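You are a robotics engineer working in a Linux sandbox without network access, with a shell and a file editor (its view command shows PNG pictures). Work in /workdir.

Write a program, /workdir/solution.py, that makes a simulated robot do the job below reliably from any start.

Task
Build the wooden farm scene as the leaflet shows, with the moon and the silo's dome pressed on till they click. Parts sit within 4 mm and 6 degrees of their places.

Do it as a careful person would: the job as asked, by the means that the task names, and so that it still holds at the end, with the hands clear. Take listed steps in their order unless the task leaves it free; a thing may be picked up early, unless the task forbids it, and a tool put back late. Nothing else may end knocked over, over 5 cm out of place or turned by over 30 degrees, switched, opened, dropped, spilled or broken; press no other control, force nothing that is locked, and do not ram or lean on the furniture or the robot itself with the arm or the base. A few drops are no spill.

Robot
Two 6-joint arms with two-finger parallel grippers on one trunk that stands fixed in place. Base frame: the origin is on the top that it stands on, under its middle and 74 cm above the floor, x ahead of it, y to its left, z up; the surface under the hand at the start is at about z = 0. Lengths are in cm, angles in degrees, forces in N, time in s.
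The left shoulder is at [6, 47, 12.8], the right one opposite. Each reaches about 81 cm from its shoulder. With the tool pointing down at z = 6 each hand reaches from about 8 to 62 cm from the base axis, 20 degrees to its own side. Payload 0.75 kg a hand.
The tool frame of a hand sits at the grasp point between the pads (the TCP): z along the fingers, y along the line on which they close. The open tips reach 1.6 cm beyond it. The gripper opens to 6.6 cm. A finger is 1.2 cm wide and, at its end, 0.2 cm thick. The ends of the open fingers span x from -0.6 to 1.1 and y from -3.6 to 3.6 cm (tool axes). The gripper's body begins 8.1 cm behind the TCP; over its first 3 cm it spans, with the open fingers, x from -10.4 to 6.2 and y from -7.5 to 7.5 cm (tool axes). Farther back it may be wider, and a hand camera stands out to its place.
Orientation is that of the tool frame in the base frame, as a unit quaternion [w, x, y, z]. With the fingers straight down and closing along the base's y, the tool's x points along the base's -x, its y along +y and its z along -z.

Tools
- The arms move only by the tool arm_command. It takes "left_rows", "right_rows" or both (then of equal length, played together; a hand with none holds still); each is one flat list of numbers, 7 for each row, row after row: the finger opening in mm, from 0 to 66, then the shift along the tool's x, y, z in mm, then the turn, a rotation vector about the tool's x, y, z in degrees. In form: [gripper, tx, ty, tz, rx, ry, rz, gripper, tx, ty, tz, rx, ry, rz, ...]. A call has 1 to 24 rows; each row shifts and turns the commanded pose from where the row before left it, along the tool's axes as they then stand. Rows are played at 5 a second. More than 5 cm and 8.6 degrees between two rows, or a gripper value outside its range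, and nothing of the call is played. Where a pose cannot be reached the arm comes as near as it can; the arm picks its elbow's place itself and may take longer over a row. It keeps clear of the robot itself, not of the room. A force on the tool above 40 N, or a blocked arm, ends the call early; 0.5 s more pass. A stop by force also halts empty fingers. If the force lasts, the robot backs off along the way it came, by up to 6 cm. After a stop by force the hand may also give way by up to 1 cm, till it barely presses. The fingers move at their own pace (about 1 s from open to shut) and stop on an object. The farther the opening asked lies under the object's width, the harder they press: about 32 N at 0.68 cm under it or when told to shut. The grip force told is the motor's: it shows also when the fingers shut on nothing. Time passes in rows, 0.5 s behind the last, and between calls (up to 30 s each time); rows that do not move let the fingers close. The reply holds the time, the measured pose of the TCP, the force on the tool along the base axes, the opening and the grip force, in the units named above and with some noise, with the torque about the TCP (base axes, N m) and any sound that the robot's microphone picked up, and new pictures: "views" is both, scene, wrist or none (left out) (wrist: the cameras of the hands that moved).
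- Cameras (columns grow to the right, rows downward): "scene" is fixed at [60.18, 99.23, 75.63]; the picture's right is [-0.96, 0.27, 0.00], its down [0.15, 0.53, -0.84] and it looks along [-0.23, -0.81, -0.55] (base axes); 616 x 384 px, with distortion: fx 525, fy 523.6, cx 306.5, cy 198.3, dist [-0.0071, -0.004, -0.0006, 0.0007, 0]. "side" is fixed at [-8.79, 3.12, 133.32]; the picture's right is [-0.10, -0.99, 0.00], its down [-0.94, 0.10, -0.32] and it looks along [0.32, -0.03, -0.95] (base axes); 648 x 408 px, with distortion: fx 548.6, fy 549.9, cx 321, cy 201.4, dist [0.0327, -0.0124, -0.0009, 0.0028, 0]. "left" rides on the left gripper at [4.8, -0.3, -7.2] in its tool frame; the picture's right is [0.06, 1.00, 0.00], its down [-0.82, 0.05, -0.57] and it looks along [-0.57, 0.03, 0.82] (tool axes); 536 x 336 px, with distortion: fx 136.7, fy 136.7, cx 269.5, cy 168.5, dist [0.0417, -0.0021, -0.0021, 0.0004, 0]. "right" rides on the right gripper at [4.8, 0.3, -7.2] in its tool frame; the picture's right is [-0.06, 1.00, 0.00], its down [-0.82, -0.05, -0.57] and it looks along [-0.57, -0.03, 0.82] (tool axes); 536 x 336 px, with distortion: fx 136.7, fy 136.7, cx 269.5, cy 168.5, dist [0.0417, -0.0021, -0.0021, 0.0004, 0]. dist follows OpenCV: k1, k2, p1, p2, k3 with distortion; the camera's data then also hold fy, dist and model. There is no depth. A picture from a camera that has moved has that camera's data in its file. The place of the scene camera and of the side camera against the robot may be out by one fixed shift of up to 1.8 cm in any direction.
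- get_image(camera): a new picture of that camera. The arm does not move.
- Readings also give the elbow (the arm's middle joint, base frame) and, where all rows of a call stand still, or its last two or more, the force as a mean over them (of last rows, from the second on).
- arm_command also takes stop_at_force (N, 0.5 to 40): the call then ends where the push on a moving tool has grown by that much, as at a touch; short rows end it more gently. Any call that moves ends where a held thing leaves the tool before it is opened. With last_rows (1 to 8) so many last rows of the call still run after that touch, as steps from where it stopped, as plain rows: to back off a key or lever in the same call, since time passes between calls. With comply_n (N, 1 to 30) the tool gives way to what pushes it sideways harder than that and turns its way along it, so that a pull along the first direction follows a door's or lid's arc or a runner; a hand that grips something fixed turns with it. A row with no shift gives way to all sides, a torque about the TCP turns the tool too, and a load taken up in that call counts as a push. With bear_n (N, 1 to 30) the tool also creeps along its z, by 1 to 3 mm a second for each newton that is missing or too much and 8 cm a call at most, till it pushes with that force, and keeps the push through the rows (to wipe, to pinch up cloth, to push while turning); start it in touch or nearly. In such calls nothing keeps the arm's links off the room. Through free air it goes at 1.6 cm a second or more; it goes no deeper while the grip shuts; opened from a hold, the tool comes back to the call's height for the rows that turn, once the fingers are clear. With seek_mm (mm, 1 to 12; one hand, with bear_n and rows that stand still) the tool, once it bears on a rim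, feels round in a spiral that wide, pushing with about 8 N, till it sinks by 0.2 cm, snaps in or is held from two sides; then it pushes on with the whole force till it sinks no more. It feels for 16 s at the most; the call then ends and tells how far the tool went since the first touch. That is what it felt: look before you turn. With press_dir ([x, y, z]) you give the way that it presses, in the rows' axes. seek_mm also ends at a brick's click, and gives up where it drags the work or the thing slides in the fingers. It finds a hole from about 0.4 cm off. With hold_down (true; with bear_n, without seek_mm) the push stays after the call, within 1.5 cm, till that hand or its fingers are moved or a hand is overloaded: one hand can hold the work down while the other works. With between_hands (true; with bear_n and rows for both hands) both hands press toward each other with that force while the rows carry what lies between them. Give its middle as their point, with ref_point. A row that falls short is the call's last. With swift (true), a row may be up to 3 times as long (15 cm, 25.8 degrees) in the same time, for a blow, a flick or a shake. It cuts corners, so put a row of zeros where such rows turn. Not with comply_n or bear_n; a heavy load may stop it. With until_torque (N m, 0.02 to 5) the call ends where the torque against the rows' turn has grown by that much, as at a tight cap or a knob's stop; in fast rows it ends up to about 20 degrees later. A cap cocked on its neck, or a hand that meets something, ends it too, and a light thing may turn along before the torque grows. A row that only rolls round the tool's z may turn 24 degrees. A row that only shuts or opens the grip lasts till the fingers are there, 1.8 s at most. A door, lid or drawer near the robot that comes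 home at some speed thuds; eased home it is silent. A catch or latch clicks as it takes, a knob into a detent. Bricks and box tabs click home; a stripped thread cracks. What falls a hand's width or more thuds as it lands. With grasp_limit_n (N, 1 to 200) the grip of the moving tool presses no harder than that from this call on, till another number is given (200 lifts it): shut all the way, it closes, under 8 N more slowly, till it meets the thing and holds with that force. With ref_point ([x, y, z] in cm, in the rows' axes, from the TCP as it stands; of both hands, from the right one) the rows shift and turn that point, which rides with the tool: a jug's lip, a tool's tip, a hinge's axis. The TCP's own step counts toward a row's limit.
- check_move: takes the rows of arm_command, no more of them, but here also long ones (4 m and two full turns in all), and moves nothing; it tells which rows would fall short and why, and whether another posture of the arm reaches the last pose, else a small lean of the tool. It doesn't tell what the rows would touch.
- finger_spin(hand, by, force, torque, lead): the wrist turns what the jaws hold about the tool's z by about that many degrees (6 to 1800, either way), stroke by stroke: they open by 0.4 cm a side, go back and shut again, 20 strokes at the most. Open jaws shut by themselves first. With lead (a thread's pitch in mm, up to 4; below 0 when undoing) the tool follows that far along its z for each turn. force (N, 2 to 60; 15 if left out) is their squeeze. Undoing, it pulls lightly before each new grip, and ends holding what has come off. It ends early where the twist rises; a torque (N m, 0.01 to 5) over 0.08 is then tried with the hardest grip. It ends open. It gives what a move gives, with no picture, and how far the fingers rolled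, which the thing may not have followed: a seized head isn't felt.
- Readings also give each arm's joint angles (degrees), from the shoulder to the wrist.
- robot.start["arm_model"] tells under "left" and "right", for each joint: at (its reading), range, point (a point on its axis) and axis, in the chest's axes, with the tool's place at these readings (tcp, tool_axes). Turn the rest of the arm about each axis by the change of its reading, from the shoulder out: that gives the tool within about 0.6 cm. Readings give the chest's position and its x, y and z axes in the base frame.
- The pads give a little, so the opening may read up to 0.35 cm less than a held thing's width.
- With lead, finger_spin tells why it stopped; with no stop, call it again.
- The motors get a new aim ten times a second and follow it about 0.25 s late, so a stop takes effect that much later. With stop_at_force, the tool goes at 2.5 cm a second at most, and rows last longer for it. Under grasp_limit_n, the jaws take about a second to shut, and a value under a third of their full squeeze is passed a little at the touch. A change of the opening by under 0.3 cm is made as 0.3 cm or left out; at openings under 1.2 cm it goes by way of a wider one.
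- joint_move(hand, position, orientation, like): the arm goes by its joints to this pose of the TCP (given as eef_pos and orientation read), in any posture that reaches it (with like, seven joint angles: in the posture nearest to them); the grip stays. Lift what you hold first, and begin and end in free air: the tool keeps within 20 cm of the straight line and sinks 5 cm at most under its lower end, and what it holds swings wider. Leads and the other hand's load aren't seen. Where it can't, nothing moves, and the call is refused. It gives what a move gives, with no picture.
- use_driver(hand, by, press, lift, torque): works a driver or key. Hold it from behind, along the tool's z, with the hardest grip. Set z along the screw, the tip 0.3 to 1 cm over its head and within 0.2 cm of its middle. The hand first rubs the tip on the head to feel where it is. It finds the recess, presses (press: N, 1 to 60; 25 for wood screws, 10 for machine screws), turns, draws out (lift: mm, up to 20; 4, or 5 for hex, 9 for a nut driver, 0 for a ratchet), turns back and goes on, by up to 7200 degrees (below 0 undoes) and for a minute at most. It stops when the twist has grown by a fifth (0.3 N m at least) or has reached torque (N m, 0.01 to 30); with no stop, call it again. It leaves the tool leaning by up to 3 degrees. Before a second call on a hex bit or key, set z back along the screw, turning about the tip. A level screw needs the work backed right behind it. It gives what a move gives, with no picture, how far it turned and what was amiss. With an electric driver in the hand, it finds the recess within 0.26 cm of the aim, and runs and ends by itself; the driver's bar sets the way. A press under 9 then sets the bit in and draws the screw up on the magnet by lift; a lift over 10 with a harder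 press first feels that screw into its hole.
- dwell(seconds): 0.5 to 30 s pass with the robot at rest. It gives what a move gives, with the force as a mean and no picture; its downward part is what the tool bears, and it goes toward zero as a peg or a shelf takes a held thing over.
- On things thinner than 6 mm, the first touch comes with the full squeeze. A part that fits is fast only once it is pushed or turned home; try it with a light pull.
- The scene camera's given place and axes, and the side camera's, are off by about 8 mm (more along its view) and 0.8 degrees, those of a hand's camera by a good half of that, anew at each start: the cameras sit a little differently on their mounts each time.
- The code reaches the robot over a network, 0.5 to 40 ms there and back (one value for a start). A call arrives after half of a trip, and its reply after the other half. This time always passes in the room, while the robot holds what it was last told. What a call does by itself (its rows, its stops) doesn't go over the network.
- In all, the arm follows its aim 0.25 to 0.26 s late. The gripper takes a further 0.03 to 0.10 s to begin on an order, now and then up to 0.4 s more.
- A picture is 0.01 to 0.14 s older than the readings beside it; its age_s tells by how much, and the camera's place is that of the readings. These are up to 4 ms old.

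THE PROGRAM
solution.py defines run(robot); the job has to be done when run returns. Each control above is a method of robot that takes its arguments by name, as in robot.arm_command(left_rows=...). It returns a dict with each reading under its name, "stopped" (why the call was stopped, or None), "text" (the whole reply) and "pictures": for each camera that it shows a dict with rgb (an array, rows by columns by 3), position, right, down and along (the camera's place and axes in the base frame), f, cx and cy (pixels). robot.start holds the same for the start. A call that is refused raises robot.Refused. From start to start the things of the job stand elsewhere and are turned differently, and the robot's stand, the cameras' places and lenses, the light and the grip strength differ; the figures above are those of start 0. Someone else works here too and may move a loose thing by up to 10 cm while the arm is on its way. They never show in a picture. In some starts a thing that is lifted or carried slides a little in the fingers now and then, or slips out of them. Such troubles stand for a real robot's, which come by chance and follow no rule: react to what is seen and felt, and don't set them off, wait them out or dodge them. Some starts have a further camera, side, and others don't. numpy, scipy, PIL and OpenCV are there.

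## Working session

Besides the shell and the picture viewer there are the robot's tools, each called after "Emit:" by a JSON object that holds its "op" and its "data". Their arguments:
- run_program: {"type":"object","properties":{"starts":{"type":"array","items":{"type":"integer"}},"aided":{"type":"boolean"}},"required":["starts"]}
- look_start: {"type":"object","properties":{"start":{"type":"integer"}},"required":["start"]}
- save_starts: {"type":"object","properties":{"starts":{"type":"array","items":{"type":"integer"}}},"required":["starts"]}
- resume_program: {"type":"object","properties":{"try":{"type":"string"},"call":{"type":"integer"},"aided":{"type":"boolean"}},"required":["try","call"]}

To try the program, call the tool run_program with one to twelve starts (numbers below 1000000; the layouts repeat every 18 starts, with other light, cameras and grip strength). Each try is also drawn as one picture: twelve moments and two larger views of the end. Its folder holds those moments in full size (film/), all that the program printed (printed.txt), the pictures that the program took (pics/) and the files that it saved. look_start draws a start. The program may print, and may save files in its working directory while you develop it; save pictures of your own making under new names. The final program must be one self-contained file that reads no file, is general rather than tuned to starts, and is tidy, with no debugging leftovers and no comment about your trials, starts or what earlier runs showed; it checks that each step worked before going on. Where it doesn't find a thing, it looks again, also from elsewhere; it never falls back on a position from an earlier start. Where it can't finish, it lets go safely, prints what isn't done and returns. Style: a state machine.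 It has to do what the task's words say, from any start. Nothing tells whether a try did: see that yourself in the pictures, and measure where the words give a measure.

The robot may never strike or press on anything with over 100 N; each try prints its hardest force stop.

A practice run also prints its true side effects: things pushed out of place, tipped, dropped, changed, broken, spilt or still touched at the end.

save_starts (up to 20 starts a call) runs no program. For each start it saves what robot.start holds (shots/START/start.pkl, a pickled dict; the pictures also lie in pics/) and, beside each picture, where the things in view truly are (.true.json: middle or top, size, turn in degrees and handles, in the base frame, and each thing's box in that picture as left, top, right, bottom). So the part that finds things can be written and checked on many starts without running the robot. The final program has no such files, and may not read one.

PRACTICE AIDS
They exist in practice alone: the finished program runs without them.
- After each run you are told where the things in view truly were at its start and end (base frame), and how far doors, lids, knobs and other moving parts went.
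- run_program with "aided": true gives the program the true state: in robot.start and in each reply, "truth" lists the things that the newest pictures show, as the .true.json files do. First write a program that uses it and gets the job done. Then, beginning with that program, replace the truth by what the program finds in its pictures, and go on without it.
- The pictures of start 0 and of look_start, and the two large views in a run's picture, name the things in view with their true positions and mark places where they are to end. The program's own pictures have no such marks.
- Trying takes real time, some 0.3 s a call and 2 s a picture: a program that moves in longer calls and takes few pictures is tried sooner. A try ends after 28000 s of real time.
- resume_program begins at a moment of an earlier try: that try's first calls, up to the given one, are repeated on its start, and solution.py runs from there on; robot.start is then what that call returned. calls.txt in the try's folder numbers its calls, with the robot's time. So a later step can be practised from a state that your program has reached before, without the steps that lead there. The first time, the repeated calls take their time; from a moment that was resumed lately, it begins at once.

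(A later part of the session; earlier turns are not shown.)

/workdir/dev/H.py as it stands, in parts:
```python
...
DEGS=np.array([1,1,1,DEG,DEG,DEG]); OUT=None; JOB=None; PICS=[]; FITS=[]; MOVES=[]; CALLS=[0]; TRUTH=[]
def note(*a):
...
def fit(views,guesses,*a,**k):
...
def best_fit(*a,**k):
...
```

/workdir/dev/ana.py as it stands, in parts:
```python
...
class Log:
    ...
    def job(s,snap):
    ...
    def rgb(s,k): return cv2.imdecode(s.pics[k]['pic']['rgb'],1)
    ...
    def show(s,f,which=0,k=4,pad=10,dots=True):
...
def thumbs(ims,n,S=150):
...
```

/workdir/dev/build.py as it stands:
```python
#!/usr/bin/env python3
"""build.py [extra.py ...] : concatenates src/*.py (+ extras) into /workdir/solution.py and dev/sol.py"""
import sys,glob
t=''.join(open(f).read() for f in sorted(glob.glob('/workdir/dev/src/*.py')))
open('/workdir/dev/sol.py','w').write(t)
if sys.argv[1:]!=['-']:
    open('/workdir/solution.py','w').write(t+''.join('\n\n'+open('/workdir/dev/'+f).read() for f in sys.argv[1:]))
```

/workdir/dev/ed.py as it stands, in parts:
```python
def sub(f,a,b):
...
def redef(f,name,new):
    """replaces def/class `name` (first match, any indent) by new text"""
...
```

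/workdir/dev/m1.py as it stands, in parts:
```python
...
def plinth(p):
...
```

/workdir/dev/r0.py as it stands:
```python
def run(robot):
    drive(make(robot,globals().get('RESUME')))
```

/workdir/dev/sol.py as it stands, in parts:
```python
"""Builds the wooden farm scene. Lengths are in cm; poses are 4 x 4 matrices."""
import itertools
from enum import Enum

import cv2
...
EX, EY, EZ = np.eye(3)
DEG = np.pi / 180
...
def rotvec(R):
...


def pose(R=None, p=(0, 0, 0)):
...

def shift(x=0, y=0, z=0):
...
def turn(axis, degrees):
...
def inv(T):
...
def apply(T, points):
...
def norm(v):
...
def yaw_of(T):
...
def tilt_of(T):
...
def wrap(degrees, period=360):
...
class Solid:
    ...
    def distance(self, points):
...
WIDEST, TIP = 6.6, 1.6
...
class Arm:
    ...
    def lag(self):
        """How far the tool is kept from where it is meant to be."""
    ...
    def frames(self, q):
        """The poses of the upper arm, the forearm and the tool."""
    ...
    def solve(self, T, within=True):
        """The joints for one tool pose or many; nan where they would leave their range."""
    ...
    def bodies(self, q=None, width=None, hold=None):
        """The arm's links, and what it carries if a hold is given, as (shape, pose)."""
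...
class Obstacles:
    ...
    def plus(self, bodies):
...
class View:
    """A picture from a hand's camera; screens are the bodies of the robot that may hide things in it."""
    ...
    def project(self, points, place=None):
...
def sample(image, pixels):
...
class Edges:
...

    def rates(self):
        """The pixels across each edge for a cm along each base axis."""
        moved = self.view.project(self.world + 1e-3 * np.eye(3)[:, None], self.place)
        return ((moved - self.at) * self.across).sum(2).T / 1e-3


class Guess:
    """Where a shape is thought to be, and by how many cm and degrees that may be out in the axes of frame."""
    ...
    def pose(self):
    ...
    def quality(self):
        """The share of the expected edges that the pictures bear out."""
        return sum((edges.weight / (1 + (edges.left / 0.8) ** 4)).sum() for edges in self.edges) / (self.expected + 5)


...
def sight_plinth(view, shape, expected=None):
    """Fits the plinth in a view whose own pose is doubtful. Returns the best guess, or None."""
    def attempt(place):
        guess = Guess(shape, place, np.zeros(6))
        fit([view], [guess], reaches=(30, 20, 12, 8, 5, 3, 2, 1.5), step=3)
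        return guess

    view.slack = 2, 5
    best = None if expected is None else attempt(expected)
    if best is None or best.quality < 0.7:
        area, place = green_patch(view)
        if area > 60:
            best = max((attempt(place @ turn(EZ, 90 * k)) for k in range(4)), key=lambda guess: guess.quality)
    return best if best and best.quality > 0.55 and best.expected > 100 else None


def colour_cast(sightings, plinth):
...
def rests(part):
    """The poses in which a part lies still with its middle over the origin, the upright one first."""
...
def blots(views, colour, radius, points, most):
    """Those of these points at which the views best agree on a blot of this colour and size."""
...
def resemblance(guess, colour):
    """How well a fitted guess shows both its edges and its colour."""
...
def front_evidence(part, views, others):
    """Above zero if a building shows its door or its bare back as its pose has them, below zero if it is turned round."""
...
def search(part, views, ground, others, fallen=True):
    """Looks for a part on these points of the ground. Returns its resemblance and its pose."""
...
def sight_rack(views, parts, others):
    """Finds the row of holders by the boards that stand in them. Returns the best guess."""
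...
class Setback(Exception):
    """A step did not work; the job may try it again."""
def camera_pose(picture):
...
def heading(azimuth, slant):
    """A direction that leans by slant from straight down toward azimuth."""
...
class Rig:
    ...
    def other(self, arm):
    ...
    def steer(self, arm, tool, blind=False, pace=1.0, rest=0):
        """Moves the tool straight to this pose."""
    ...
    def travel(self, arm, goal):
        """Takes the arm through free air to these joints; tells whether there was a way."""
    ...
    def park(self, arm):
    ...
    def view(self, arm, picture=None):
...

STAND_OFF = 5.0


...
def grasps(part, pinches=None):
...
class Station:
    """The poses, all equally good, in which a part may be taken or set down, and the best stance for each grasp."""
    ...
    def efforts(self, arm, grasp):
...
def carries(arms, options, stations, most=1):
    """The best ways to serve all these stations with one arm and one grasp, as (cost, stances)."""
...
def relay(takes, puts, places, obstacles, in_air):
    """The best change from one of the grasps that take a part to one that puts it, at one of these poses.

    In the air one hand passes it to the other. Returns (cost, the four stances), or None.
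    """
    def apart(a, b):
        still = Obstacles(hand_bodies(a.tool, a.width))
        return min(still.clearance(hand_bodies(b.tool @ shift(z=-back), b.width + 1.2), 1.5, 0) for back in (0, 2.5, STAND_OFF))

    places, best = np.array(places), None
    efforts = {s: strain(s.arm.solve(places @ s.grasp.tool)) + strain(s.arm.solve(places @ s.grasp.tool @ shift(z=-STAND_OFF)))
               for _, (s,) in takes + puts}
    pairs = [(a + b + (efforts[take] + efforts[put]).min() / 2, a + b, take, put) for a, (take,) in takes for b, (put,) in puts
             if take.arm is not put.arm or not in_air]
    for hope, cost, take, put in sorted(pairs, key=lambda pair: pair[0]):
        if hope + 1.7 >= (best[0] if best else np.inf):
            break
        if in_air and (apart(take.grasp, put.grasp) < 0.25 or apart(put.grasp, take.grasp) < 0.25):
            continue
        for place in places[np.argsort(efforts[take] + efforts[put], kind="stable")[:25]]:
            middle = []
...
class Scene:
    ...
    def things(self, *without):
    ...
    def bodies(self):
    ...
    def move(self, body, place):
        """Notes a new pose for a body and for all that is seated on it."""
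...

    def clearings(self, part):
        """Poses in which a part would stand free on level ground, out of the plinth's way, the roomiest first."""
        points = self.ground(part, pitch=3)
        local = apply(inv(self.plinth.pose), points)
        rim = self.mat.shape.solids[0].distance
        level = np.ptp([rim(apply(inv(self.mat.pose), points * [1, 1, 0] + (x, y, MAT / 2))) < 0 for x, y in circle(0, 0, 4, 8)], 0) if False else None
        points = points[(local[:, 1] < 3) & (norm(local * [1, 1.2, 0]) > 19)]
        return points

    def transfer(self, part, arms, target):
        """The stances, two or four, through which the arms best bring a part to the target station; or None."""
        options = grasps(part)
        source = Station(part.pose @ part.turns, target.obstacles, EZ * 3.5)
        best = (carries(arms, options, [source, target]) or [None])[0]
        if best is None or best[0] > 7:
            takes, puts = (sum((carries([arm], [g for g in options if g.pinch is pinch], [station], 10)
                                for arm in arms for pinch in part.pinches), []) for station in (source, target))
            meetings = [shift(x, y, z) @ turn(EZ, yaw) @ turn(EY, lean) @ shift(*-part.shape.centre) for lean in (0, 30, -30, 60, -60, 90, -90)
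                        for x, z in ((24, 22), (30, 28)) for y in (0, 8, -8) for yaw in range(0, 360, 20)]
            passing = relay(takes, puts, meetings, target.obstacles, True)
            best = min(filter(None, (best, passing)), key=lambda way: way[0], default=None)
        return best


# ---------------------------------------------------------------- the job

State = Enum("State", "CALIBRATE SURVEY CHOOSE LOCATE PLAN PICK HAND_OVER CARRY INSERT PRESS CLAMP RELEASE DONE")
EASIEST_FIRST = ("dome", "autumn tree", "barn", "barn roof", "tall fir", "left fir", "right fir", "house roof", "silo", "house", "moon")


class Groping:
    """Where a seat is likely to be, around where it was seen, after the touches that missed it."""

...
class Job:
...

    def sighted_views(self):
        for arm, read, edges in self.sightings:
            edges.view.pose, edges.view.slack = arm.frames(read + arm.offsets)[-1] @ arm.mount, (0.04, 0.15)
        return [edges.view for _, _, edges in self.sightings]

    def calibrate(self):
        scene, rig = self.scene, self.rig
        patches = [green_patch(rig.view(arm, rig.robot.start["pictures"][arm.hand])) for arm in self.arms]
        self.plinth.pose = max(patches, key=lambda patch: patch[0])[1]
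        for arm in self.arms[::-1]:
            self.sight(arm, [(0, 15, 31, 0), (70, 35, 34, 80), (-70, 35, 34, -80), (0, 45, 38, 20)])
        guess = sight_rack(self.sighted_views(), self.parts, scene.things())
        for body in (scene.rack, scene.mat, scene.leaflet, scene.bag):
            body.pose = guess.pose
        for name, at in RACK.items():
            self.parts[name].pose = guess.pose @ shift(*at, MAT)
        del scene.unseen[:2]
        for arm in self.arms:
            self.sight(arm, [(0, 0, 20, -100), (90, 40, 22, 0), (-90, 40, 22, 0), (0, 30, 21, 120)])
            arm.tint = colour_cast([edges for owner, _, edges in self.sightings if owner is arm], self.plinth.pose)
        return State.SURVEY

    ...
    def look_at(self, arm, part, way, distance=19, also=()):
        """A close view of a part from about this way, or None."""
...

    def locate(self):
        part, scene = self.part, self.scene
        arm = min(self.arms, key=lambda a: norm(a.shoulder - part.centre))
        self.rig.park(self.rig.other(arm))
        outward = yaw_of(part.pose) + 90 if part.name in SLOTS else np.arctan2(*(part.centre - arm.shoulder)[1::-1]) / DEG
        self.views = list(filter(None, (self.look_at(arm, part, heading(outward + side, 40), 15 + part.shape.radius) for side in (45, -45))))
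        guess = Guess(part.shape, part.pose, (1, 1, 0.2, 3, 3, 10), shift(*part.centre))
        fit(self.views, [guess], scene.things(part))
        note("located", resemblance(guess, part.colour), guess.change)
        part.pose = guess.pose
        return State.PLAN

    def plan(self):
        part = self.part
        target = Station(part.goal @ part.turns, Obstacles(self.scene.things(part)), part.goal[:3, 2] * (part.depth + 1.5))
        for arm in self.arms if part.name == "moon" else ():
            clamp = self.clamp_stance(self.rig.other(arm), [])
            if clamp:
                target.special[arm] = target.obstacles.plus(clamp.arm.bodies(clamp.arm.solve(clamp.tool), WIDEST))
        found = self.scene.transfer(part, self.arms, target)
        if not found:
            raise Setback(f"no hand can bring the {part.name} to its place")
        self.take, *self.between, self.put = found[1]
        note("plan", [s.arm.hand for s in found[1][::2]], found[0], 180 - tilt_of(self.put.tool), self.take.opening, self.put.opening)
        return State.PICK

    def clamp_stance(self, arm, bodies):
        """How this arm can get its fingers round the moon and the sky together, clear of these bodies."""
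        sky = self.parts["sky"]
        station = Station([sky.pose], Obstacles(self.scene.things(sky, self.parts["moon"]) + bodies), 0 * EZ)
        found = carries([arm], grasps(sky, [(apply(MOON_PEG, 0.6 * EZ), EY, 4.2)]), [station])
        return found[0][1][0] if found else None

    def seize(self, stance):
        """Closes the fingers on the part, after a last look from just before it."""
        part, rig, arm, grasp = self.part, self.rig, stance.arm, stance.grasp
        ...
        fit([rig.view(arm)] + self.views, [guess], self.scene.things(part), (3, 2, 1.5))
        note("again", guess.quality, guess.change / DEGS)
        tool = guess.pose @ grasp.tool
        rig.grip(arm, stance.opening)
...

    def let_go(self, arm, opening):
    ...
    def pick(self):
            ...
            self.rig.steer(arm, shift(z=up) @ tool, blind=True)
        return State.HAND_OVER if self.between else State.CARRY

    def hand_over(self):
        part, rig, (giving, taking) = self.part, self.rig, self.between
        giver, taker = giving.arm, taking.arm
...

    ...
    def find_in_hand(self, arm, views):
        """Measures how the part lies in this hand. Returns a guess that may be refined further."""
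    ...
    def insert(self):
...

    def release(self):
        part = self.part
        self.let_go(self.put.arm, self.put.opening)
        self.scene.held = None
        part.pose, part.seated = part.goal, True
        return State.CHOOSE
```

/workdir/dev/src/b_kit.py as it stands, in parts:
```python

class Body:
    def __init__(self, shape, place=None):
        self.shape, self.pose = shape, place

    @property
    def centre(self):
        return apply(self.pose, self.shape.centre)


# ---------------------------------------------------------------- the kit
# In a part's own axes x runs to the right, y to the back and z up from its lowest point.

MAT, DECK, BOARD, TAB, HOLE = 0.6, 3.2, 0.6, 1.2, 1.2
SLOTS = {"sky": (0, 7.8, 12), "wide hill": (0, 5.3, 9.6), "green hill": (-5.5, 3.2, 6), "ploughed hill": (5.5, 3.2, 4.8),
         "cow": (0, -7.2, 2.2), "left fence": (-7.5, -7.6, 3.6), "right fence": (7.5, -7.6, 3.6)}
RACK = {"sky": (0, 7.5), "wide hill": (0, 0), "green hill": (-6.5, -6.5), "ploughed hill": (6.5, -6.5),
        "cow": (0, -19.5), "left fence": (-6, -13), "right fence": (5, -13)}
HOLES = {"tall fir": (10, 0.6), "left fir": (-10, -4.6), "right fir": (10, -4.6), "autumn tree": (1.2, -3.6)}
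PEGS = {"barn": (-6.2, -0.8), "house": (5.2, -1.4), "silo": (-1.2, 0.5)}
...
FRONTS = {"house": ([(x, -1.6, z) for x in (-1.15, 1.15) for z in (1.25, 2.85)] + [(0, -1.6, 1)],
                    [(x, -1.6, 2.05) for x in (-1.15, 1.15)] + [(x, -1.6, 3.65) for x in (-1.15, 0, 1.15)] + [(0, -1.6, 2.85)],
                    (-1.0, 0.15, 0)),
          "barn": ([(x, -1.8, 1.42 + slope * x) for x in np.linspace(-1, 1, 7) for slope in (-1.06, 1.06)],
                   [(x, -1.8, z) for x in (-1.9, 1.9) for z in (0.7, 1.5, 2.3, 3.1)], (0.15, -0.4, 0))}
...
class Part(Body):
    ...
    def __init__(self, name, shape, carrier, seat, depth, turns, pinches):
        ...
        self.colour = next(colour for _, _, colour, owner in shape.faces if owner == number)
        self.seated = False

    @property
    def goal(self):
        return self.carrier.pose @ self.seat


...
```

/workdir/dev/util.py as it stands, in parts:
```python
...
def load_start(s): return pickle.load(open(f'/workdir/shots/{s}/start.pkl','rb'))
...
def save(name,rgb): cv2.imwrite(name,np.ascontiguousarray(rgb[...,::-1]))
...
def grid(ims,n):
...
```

```bash
cd /workdir/dev && python3 - <<'EOF'
from ed import *
sub('b','''        self.seated = False

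    @property
    def goal(self):
        return self.carrier.pose @ self.seat
''','''        self.seated, self.tries = False, 0

    @property
    def goal(self):
        under = self.carrier
        return (under.goal if isinstance(under, Part) and not under.seated else under.pose) @ self.seat
''')
redef('g','clearings','''
    def clearings(self, part):
        """Poses in which a part would rest free on level ground, not behind the plinth, the roomiest first."""
        points = self.ground(part, pitch=3)
        standing = [(solid, inv(T)) for shape, T in self.things(part, self.mat)[1:] for solid in shape.solids]
        room = np.min([solid.distance(apply(into, points + EZ)) for solid, into in standing], 0) - part.shape.radius
        mat = self.mat.shape.solids[0]
        rim = np.abs((np.abs(apply(inv(self.mat.pose), points) - mat.centre) - (mat.high - mat.centre))[:, :2].max(1))
        merit = np.minimum(room, 5) - norm(points - (28, -24, 0)) / 12
        merit[(room < 1.5) | (rim < part.shape.radius) | (apply(inv(self.plinth.pose), points)[:, 1] > 8)] = -np.inf
        spots = []
        while len(spots) < 4 and np.isfinite(merit.max()):
            spots.append(points[merit.argmax()])
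            merit[norm(points - spots[-1]) < 7] = -np.inf
        stable = rests(part)[1:2] if part.name in HOLES else rests(part)[:None if tilt_of(part.pose) > 100 else 1]
        return [shift(*spot) @ turn(EZ, yaw) @ rest for rest in stable for spot in spots for yaw in range(0, 360, 15)]

    def target(self, part):
        """The part's seat, amid the things as they will stand when its turn has come."""
        earlier = [p for p in itertools.takewhile(lambda p: p is not part, self.parts.values()) if not p.seated]
        obstacles = Obstacles(self.things(part, *earlier) + [(p.shape, p.goal) for p in earlier])
        return Station(part.goal @ part.turns, obstacles, part.goal[:3, 2] * (part.depth + 1.5))

    def shut_in(self, part, arms):
        """Whether the sky, once it stands, would make this part hard to take."""
        x, y, _ = apply(inv(self.plinth.pose), part.centre)
        if part.name in SLOTS or abs(x) > 18 or y < 8:
            return False
        target = self.target(part)
        found = carries(arms, grasps(part), [Station(part.pose @ part.turns, target.obstacles, LIFT), target])
        return not found or found[0][0] > (7 if part.name in HOLES else 4.5)
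''')
redef('g','transfer','''
    def way(self, part, arms, target, early):
        """The best way to bring a part to the target, or first to a clearing; if early, only to a clearing."""
        options, obstacles = grasps(part), Obstacles(self.things(part))
        source = Station(part.pose @ part.turns, obstacles, LIFT)
        ways = [] if early else [Way(cost, *stances) for cost, stances in carries(arms, options, [source, target])]
        if not ways or ways[0].cost > 7:
            takes, puts = (sum((carries([arm], [g for g in options if g.pinch is pinch], [station], 10)
                                for arm in arms for pinch in part.pinches), []) for station in (source, target))
            meetings = [shift(x, y, z) @ turn(EZ, yaw) @ turn(EY, lean) @ shift(*-part.shape.centre) for lean in (0, 30, -30, 60, -60, 90, -90)
                        for x, z in ((24, 22), (30, 28)) for y in (0, 8, -8) for yaw in range(0, 360, 20)]
            for cost, (take, *between, put) in [] if early else relay(takes, puts, meetings, obstacles, True):
                ways.append(Way(cost, take, put, between))
            for cost, (take, put, *_) in [] if part.name in SLOTS else relay(takes, puts, self.clearings(part), obstacles, False):
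                ways.append(Way(cost + 1 + part.tries, take, put, aside=True))
        return min(ways, key=lambda way: way.cost, default=None)
''')
sub('f','STAND_OFF = 5.0\n','''STAND_OFF, LIFT = 5.0, 3.5 * EZ
Way = namedtuple("Way", "cost take put between aside", defaults=((), False))
''')
sub('a','import itertools\n','import itertools\nfrom collections import namedtuple\n')
sub('f','Returns (cost, the four stances), or None.','Returns [(cost, the four stances)], or [].')
sub('f','''    places, best = np.array(places), None
''','''    places, best = np.array(places).reshape(-1, 4, 4), None
''')
sub('f','(efforts[take] + efforts[put]).min() / 2','(efforts[take] + efforts[put]).min(initial=np.inf) / 2')
sub('f','''                break
    return best
''','''                break
    return [best] if best else []
''')
sub('h','PICK HAND_OVER CARRY INSERT PRESS CLAMP RELEASE DONE','PICK HAND_OVER SET_DOWN CARRY INSERT PRESS CLAMP RELEASE CHECK DONE')
sub('h','''        guess = sight_rack(self.sighted_views(), self.parts, scene.things())
        for body in (scene.rack, scene.mat, scene.leaflet, scene.bag):
            body.pose = guess.pose
        for name, at in RACK.items():
            self.parts[name].pose = guess.pose @ shift(*at, MAT)
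        del scene.unseen[:2]
''','''        self.find_rack()
        del scene.unseen[:2]
''')
sub('h','''self.plinth.pose)
        return State.SURVEY
''','''self.plinth.pose)
        self.find_rack()
        return State.SURVEY
''')
redef('h','sighted_views','''
    def find_rack(self):
        scene = self.scene
        for arm, read, edges in self.sightings:
            edges.view.pose, edges.view.slack = arm.frames(read + arm.offsets)[-1] @ arm.mount, (0.04, 0.15)
        guess = sight_rack([edges.view for _, _, edges in self.sightings], self.parts, [(self.plinth.shape, self.plinth.pose)])
        note("rack", guess.quality, len(self.sightings))
        if guess.quality < 0.3:
            raise Setback("the boards are not found")
        for body in (scene.rack, scene.mat, scene.leaflet, scene.bag):
            body.pose = guess.pose
        for name, at in RACK.items():
            self.parts[name].pose = guess.pose @ shift(*at, MAT)
''')
redef('h','choose','''
    @property
    def due(self):
        return [part for part in self.parts.values() if not part.seated]

    def choose(self):
        """The leaflet's next part; but what the sky would shut in is moved out first."""
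        if not self.due:
            return State.DONE
        self.part, *later = self.due
        if self.part.name == "sky":
            self.part = next((p for p in later if p.pose is not None and self.scene.shut_in(p, self.arms)), self.part)
        return State.LOCATE
''')
redef('h','locate','''
    def locate(self):
        """Measures the part from close by, and looks around if it is not where it was."""
        part, scene = self.part, self.scene
        arm = min(self.arms, key=lambda a: norm(a.shoulder - part.centre))
        self.rig.park(self.rig.other(arm))
        outward = np.arctan2(*(part.centre - arm.shoulder)[1::-1]) / DEG
        if part.name in SLOTS:
            outward = yaw_of(part.pose) + 90
        if part.name in FRONTS:
            outward += wrap(yaw_of(part.pose) + 90 - outward, 180)
        self.views = []
        for side in (45, -45, 0, 100, -100):
            self.views += filter(None, [self.look_at(arm, part, heading(outward + side, 45), 15 + part.shape.radius)])
            if len(self.views) < 2:
                continue
            guess = best_fit(self.views, part.shape, [part.pose], (1, 1, 0.2, 3, 3, 10), scene.things(part))
            note("located", resemblance(guess, part.colour), guess.change / DEGS)
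            if resemblance(guess, part.colour) < 0.45:
                return self.look_around()
            part.pose = guess.pose
            evidence = front_evidence(part, self.views, scene.things(part)) if part.name in FRONTS else 1
            if abs(evidence) > 0.1:
                part.pose = part.pose @ turn(EZ, 180 * (evidence < 0))
                return State.PLAN
        raise Setback(f"the {part.name} cannot be seen well")

    def look_around(self):
        part, scene = self.part, self.scene
        ground = scene.ground(part)
        merit, place = search(part, self.views, ground[norm(ground - part.centre) < 15], scene.things(part))
        note("around", merit)
        part.pose = place if merit > 0.35 else None
        raise Setback(f"the {part.name} is not where it was")
''')
redef('h','plan','''
    def plan(self):
        part = self.part
        target = self.scene.target(part)
        for arm in self.arms if part.name == "moon" and part.carrier.seated else ():
            clamp = self.clamp_stance(self.rig.other(arm), [])
            if clamp:
                target.special[arm] = target.obstacles.plus(clamp.arm.bodies(clamp.arm.solve(clamp.tool), WIDEST))
        self.way = self.scene.way(part, self.arms, target, part is not self.due[0])
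        if not self.way:
            raise Setback(f"no hand can bring the {part.name} to its place")
        self.take, self.put = self.way.take, self.way.put
        note("plan", self.take.arm.hand, self.put.arm.hand, self.way.aside, self.way.cost, 180 - tilt_of(self.put.tool), self.take.opening, self.put.opening)
        return State.PICK
''')
sub('h','''        return State.HAND_OVER if self.between else State.CARRY
''','''        return State.SET_DOWN if self.way.aside else State.HAND_OVER if self.way.between else State.CARRY

    def set_down(self):
        part, rig, arm = self.part, self.rig, self.put.arm
        tool = self.put.place @ inv(arm.hold)
        if not rig.travel(arm, arm.solve(shift(*LIFT) @ tool)):
            raise Setback(f"there is no way to a free spot for the {part.name}")
        for height in (2, 1, 0.5):
            rig.steer(arm, shift(z=height) @ tool)
        for height in (0.2, 0, -0.2, -0.4, -0.6):
            rig.steer(arm, shift(z=height) @ tool, blind=True)
            note("down", arm.lag)
            if arm.lag[2] < -0.25:
                break
        self.let_go(arm, self.put.opening)
        self.scene.held = None
        return State.CHOOSE
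''')
sub('h','self.part, self.rig, self.between','self.part, self.rig, self.way.between')
sub('h','''        note("again", guess.quality, guess.change / DEGS)
''','''        note("again", guess.quality, guess.edges[0].borne_out, len(guess.edges[0].at), guess.change / DEGS)
        if guess.edges[0].borne_out < 0.3 * len(guess.edges[0].at):
            raise Setback(f"the {part.name} is not where it was")
''')
sub('d','''        return sum((edges.weight / (1 + (edges.left / 0.8) ** 4)).sum() for edges in self.edges) / (self.expected + 5)''','''        return sum(edges.borne_out for edges in self.edges) / (self.expected + 5)''')
sub('d','''    def rates(self):''','''    @property
    def borne_out(self):
        return (self.weight / (1 + (self.left / 0.8) ** 4)).sum()

    def rates(self):''')
redef('h','align','''
    def measure(self, views, guess):
        """Fits a guess of the part together with what it goes onto."""
        part, scene = self.part, self.scene
        under = {self.plinth: Guess(self.plinth.shape, self.plinth.pose, (0.4, 0.4, 0.15, 0.3, 0.3, 1))}
        under.setdefault(part.carrier, Guess(part.carrier.shape, part.carrier.pose, part.carrier.play, part.carrier.pose))
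        fit(views, list(under.values()), scene.things(part, *under) + [(part.shape, part.pose)], (8, 5, 3, 3))
        fit(views, [guess, *under.values()], scene.things(part, *under), (3, 2, 1.5))
        note("measure", guess.quality, guess.change / DEGS, *[x for g in under.values() for x in (g.quality, g.change / DEGS)][-2:])
        for body, found in under.items():
            scene.move(body, found.pose)
        part.pose = guess.pose

    def both_views(self):
        views = [self.rig.view(self.put.arm), self.rig.view(self.rig.other(self.put.arm))]
        views[0].slack, views[1].slack = (0.01, 0.03), (0.1, 0.25)
        return views

    def align(self):
        """Measures, with both cameras, the held part against what it goes onto."""
        arm, views = self.put.arm, self.both_views()
        self.measure(views, self.find_in_hand(arm, views))
        arm.hold = inv(arm.tool) @ self.part.pose
''')
sub('a','''class Body:
''','''class Body:
    play = 0.1, 0.1, 0.1, 0.5, 0.5, 3

''')
sub('b','''        self.seated, self.tries = False, 0
''','''        self.seated, self.tries = False, 0
        if name in SLOTS or name in HOLES:
            self.play = 0.15, 0.15, 0.1, 3, 3 if name in HOLES else 0.3, 1
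''')
redef('h','release','''
    def release(self):
        self.let_go(self.put.arm, self.put.opening)
        self.scene.held = None
        return State.CHECK

    def check(self):
        part, views = self.part, self.both_views()
        guess = best_fit(views, part.shape, [part.goal @ self.spin, part.pose], (0.3, 0.3, 0.5, 4, 4, 4), self.scene.things(part))
        self.measure(views, guess)
        away, askew = part.misfit
        note("CHECK", guess.quality, self.offset, away, askew)
        if guess.quality < 0.35 or away > 0.35 or askew > 5:
            raise Setback(f"the {part.name} does not sit right")
        part.seated = True
        return State.CHOOSE
''')
sub('b','''else under.pose) @ self.seat
''','''else under.pose) @ self.seat

    @property
    def misfit(self):
        """By how many cm and degrees the part is off its place."""
        off = inv(self.goal) @ self.pose
        turned = tilt_of(off) if self.round else min(norm(rotvec(off @ T)) for T in self.turns) / DEG
        return norm(apply(off, self.shape.centre) - self.shape.centre), turned
''')
EOF
python3 build.py H.py r0.py
```

```text
Traceback (most recent call last):
  File "<stdin>", line 226, in <module>
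  File "/workdir/dev/ed.py", line 3, in sub
    t=open(f).read(); assert t.count(a)==1,(f,a,t.count(a)); open(f,'w').write(t.replace(a,b))
                             ^^^^^^^^^^^^^
AssertionError: ('/workdir/dev/src/a_base.py', 'class Body:\n', 0)
```

Emit:
{"op": "run_program", "data": {"starts": [20], "aided": true}}

```text
start 20: the program ran to its end; ended at 186 s after 111 calls; force stops 0; side effects: farm sky is still touched; picture: runs/022_start20/film.png
truly, at the start (base frame, cm): farm plinth middle [35.0, 3.0, 2.5], turned -90.0 degrees; night sky panel middle [51.6, 30.0, 8.4], turned -90.0 degrees; wide hill middle [44.5, 30.0, 5.3], turned -90.0 degrees; dark green hill middle [38.0, 36.5, 3.7], turned -90.0 degrees; ploughed hill middle [38.0, 23.5, 3.4], turned -90.0 degrees; picket fence middle [31.5, 36.0, 2.6], turned -90.0 degrees; picket fence middle [31.5, 25.0, 2.6], turned -90.0 degrees; wooden cow middle [25.0, 30.4, 3.0], turned -90.0 degrees; tall fir middle [48.5, -13.2, 5.0], turned -15.0 degrees; short fir middle [46.4, -24.4, 4.0], turned 150.0 degrees; short fir middle [45.9, -28.9, 4.0], turned 116.0 degrees; autumn tree middle [40.7, -30.9, 3.3], turned -13.0 degrees; wooden barn middle [36.3, -18.7, 2.8], turned 75.0 degrees; barn roof middle [16.2, -18.3, 1.5], turned -118.0 degrees; wooden house middle [40.0, -36.7, 3.0], turned 1.0 degrees; house roof middle [33.0, -25.5, 2.1], turned -90.0 degrees
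truly, at the end (base frame, cm): farm plinth middle [35.0, 3.0, 2.5], turned -90.0 degrees; night sky panel middle [42.3, 3.0, 12.4], turned -90.0 degrees; wide hill middle [44.5, 30.0, 5.3], turned -90.0 degrees; dark green hill middle [38.0, 36.5, 3.7], turned -90.0 degrees; ploughed hill middle [38.0, 23.5, 3.4], turned -90.0 degrees; picket fence middle [31.5, 36.0, 2.6], turned -90.0 degrees; picket fence middle [31.5, 25.0, 2.6], turned -90.0 degrees; wooden cow middle [25.0, 30.3, 3.0], turned -90.0 degrees; tall fir middle [48.5, -13.2, 5.0], turned -15.0 degrees; short fir middle [46.4, -24.4, 4.0], turned 150.0 degrees; short fir middle [45.9, -28.9, 4.0], turned 116.0 degrees; autumn tree middle [40.7, -30.9, 3.3], turned -13.0 degrees; wooden barn middle [36.3, -18.7, 2.8], turned 75.0 degrees; barn roof middle [16.2, -18.3, 1.5], turned -118.0 degrees; wooden house middle [40.0, -36.7, 3.0], turned 1.0 degrees; house roof middle [33.0, -25.5, 2.1], turned -90.0 degrees
```

```bash
cd /workdir/dev && grep -n "class Body" src/*; python3 - <<'EOF'
from ed import *
sub('b','''class Body:
''','''class Body:
    play = 0.1, 0.1, 0.1, 0.5, 0.5, 3

''')
sub('b','''        self.seated, self.tries = False, 0
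''','''        self.seated, self.tries = False, 0
        if name in SLOTS or name in HOLES:
            self.play = 0.15, 0.15, 0.1, 3, 3 if name in HOLES else 0.3, 1
''')
redef('h','release','''
    def release(self):
        self.let_go(self.put.arm, self.put.opening)
        self.scene.held = None
        return State.CHECK

    def check(self):
        part, views = self.part, self.both_views()
        guess = best_fit(views, part.shape, [part.goal @ self.spin, part.pose], (0.3, 0.3, 0.5, 4, 4, 4), self.scene.things(part))
        self.measure(views, guess)
        away, askew = part.misfit
        note("CHECK", guess.quality, self.offset, away, askew)
        if guess.quality < 0.35 or away > 0.35 or askew > 5:
            raise Setback(f"the {part.name} does not sit right")
        part.seated = True
        return State.CHOOSE
''')
sub('b','''else under.pose) @ self.seat
''','''else under.pose) @ self.seat

    @property
    def misfit(self):
        """By how many cm and degrees the part is off its place."""
        off = inv(self.goal) @ self.pose
        turned = tilt_of(off) if self.round else min(norm(rotvec(off @ T)) for T in self.turns) / DEG
        return norm(apply(off, self.shape.centre) - self.shape.centre), turned
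''')
EOF
python3 build.py H.py r0.py; ./n | head -30
cat >> ed.py <<'EOF'
def S(a,b):
    """sub in whichever source file holds a"""
    import glob
    F=[f for f in glob.glob('/workdir/dev/src/*.py') if a in open(f).read()]; assert len(F)==1,(a,F); sub(F[0].split('/')[-1][0],a,b)
def D(name,new):
    import glob,re
    F=[f for f in glob.glob('/workdir/dev/src/*.py') if re.search(r'(?m)^\s*(def|class) %s\b'%name,open(f).read())]; assert len(F)==1,(name,F); redef(F[0].split('/')[-1][0],name,new)
EOF
```

```text
src/b_kit.py:3:class Body:
== CALIBRATE None call 2 cpu 1
rack 0.61 8
rack 0.58 16
== SURVEY None call 57 cpu 8
dome 0.29
autumn tree 0.64
barn 0.88
barn roof 0.93
tall fir 0.81
left fir 0.86
right fir 0.86
house roof 0.74
silo 0.70
house 0.86
moon 0.67
== CHOOSE None call 80 cpu 16
== LOCATE sky call 80 cpu 17
located 0.55 [ 0.1 -0.05 0.09 -0.09 -0.18 -0.01]
== PLAN sky call 86 cpu 17
plan left left False 1.28 17.97 2.80 2.80
== PICK sky call 86 cpu 17
again 0.55 95.99 178 [-0.01 0.01 0. 0.03 0.06 0.1 ]
grip 0.51 32.70 [ 0.01 -0.03 0.08 0.12 0.14 0.07]
== CARRY sky call 103 cpu 18
== INSERT sky call 107 cpu 18
in hand 0.63 356 [ 0.18 0.08 0.07 -1.68 -0.78 0.06]
me} {j.part and j.part.name} call {CALLS[0]} cpu {time.process_time():.0f}'); j.step()
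 ~~~~~~^^
 File "solution.py", line 1443, in step
 self.state = getattr(self, self.state.name.lower())()
```

Emit:
{"op": "run_program", "data": {"starts": [22], "aided": true}}

```text
start 22: the program ran to its end; ended at 154 s after 86 calls; force stops 0; side effects: none; picture: runs/023_start22/film.png
truly, at the start (base frame, cm): farm plinth middle [30.0, -2.0, 2.5], turned -90.0 degrees; night sky panel middle [46.6, 25.0, 8.4], turned -90.0 degrees; wide hill middle [39.5, 25.0, 5.3], turned -90.0 degrees; dark green hill middle [33.0, 31.5, 3.7], turned -90.0 degrees; ploughed hill middle [33.0, 18.5, 3.4], turned -90.0 degrees; picket fence middle [26.5, 31.0, 2.6], turned -90.0 degrees; picket fence middle [26.5, 20.0, 2.6], turned -90.0 degrees; wooden cow middle [20.0, 25.4, 3.0], turned -90.0 degrees; tall fir middle [46.3, 0.8, 5.0], turned 27.0 degrees; short fir middle [32.3, -43.0, 3.4], turned 9.0 degrees; short fir middle [51.0, -31.5, 3.4], turned -61.0 degrees; autumn tree middle [43.9, -39.1, 3.3], turned 171.0 degrees; wooden barn middle [38.4, -20.2, 2.8], turned -132.0 degrees; barn roof middle [28.0, -22.0, 2.1], turned -90.0 degrees; wooden house middle [40.6, -27.4, 3.0], turned -70.0 degrees; house roof middle [24.8, -35.5, 2.1], turned -18.0 degrees
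truly, at the end (base frame, cm): farm plinth middle [30.0, -2.0, 2.5], turned -90.0 degrees; night sky panel middle [46.6, 25.0, 8.4], turned -90.0 degrees; wide hill middle [39.5, 25.0, 5.3], turned -90.0 degrees; dark green hill middle [33.0, 31.5, 3.7], turned -90.0 degrees; ploughed hill middle [33.0, 18.5, 3.4], turned -90.0 degrees; picket fence middle [26.5, 31.0, 2.6], turned -90.0 degrees; picket fence middle [26.5, 20.0, 2.6], turned -90.0 degrees; wooden cow middle [20.0, 25.4, 3.0], turned -90.0 degrees; tall fir middle [46.3, 0.8, 5.0], turned 27.0 degrees; short fir middle [32.3, -43.0, 3.4], turned 9.0 degrees; short fir middle [51.0, -31.5, 3.4], turned -61.0 degrees; autumn tree middle [43.9, -39.1, 3.3], turned 171.0 degrees; wooden barn middle [38.4, -20.2, 2.8], turned -132.0 degrees; barn roof middle [28.0, -22.0, 2.1], turned -90.0 degrees; wooden house middle [40.6, -27.4, 3.0], turned -70.0 degrees; house roof middle [24.8, -35.5, 2.1], turned -18.0 degrees
```

```bash
cd /workdir/dev && ./n | grep -v "^== [CPIRH]" | cut -c1-130
```

```text
rack 0.63 8
rack 0.61 16
== SURVEY None call 57 cpu 7
dome 0.92
autumn tree 0.65
barn 0.88
barn roof 0.86
tall fir 0.80
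left fir 0.89
right fir 0.85
house roof 0.78
silo 0.51
house 0.81
moon 0.79
== LOCATE silo call 80 cpu 15
located 0.56 [ 0.24 -0.08 -0.28 -1.28 -0.54 -0.93]
Traceback (most recent call last):
 File "solution.py", line 1889, in drive
 note(f'== {j.state.name} {j.part and j.part.name} call {CALLS[0]} cpu {time.process_time():.0f}'); j.step()
 ~~~~~~^^
 File "solution.py", line 1454, in step
 self.state = getattr(self, self.state.name.lower())()
 ~~~~~~~~~~~~~~~~~~~~~~~~~~~~~~~~~~~~~~^^
 File "solution.py", line 1575, in plan
 raise Setback(f"no hand can bring the {part.name} to its place")
<run_path>.Setback: no hand can bring the silo to its place
```

```bash
cd /workdir/dev && python3 - <<'EOF'
from ana import *
L=Log(); j=L.job(L.snaps[-1]); S=j.scene; p=j.part
for n,q in S.parts.items():
    if n not in SLOTS: print(n,q.centre,round(tilt_of(q.pose)),end='; ')
print(S.plinth.pose[:3,3])
t=S.target(p); o=grasps(p); src=Station(p.pose@p.turns,Obstacles(S.things(p)),LIFT)
print(len(o),[(round(c,1),s[0].arm.hand) for c,s in carries(j.arms,o,[src],3)],[(round(c,1),s[0].arm.hand) for c,s in carries(j.arms,o,[t],3)],len(S.clearings(p)))
save('/tmp/a.png',thumbs(L.show(L.fits[-1],pad=25),2,260))
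EOF
```

```text
moon [ 21.6  -41.95   0.87] 5; house [ 40.93 -27.15   2.74] 0; silo [53.84  1.77  1.2 ] 90; barn [ 38.7  -19.95   2.5 ] 0; house roof [ 25.1  -35.31   2.02] 1; dome [ 27.67 -28.32   1.49] 2; barn roof [ 28.23 -21.81   1.91] 1; tall fir [46.44  1.03  4.9 ] 0; left fir [ 51.16 -31.28   3.33] 1; right fir [ 32.53 -42.76   3.32] 0; autumn tree [ 44.22 -38.96   3.13] 2; [30.17 -1.83  3.09]
120 [] [(np.float64(0.7), 'left'), (np.float64(0.7), 'left'), (np.float64(0.7), 'left')] 96
```

View /tmp/a.png

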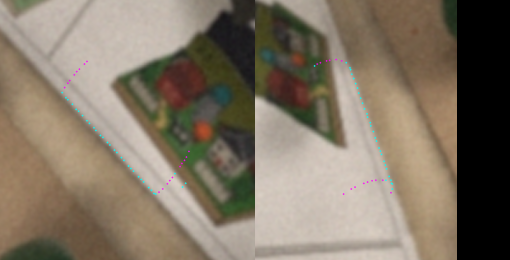

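```bash
cd /workdir/dev && python3 - <<'EOF'
from ana import *
L=Log()
ims=[L.rgb(k)[::-1,::-1][:250,60:-60] for k,p in enumerate(L.pics) if p['snap']['state']=='SURVEY']
save('/tmp/a.png',grid(ims[:6],3))
EOF
```

```text
(no output)
```

View /tmp/a.png

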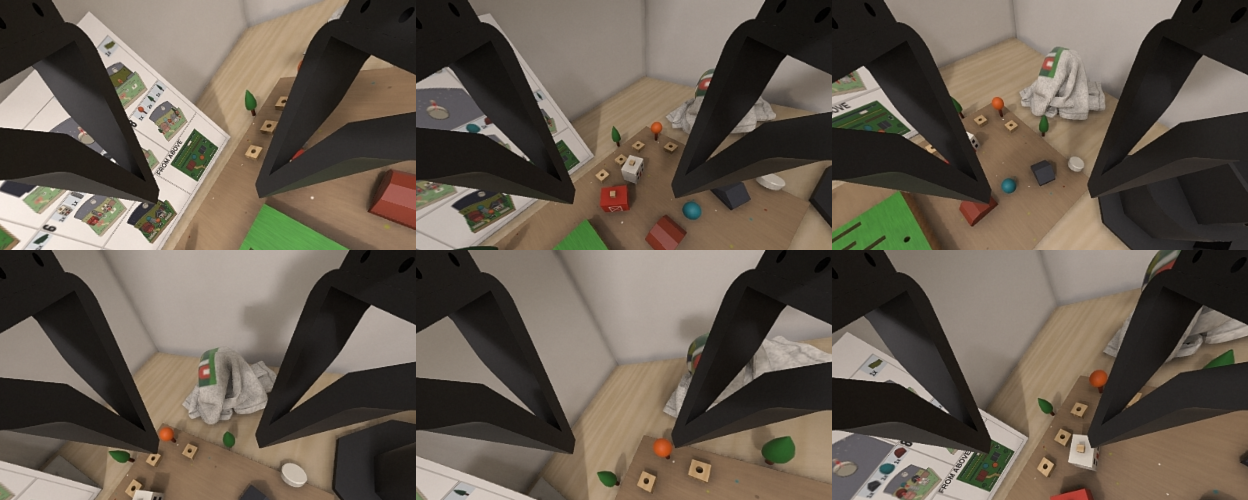

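```bash
cd /workdir/dev && python3 - <<'EOF'
from ana import *
ims=[]
for s in range(18):
    st=load_start(s); P=st['pictures']; p=P.get('side') or P['scene']
    g=np.insert(np.dstack(np.meshgrid(np.arange(45,-60,-.35),np.arange(66,0,-.35))[::-1]),2,1.5,axis=2)
    v=View(p,camera_pose(p),[]); im=sample(p['rgb'],v.project(g)).copy(); cv2.putText(im,str(s),(3,180),0,.6,(255,255,0),2); ims.append(im)
save('/tmp/a.png',grid(ims,5))
EOF
```

```text
(no output)
```

View /tmp/a.png

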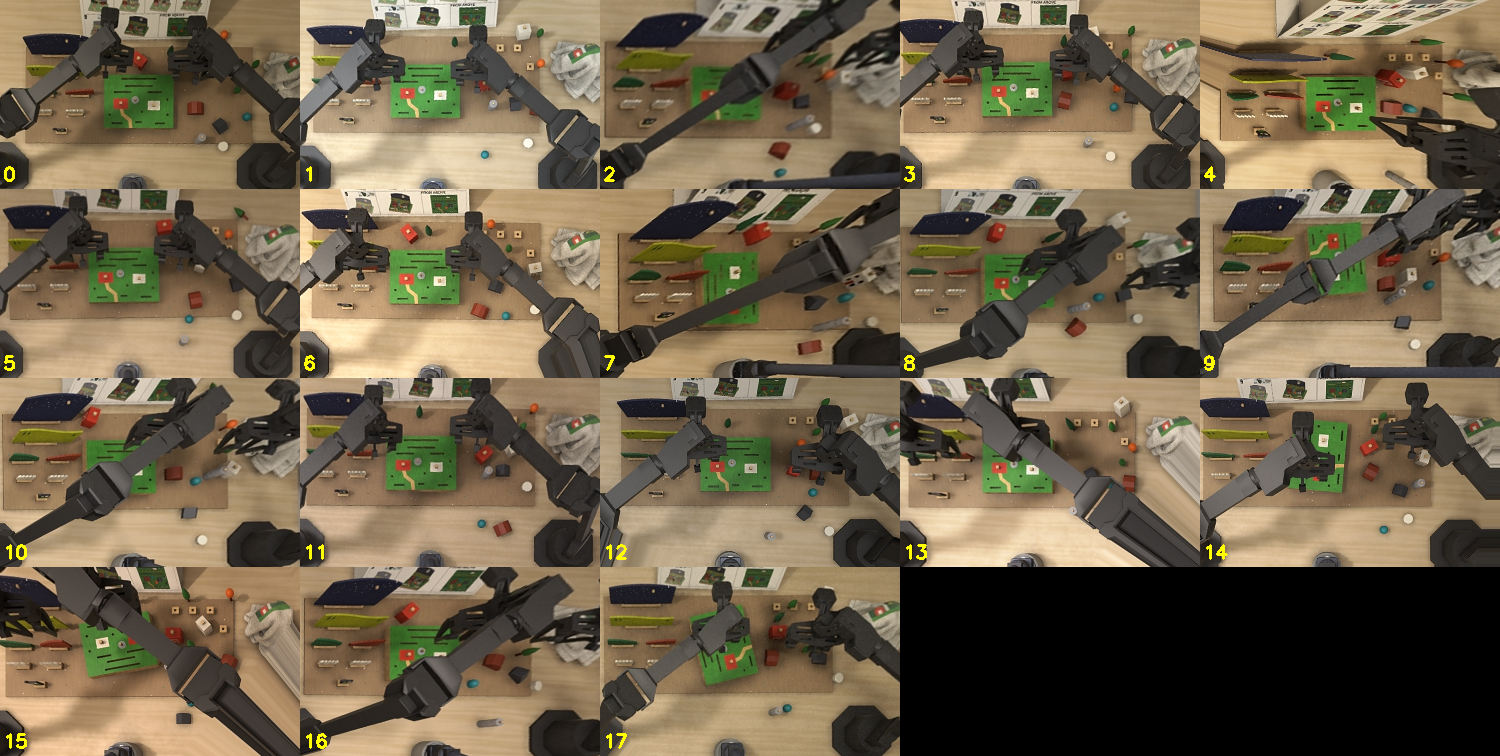

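```bash
cd /workdir/dev && python3 - <<'EOF'
from ana import *
L=Log()
K=[k for k,p in enumerate(L.pics) if p['snap']['state']=='SURVEY']
save('/tmp/a.png',grid([L.rgb(k)[::-1,::-1][120:] for k in K[1:3]],2))
V=[L.view(k) for k in K]; j=L.job(L.snaps[-1]); S=j.scene; p=S.parts['silo']; g=S.ground(p)
print(g[blots(V,'grey',1.3,g+3*EZ,8)])
print([v.pose[:3,3] for v in V])
EOF
```

```text
[[ 52.   14.5   0. ]
 [ 42.2 -45.7   0. ]
 [ 52.7 -21.9   0. ]
 [ 51.3  -0.2   0. ]
 [ 51.3   2.6   0. ]
 [ 16.3 -42.9   0. ]
 [ 51.3  11.7   0. ]
 [ 51.3 -14.9   0. ]]
[array([ 34.38, -11.15,  24.55]), array([ 26.88, -16.83,  27.  ]), array([ 17.59, -26.72,  27.75]), array([ 26.89, -34.59,  27.18]), array([ 36.7 , -31.84,  24.27]), array([ 34.43, -25.28,  24.2 ]), array([36.63, 12.58, 23.98])]
```

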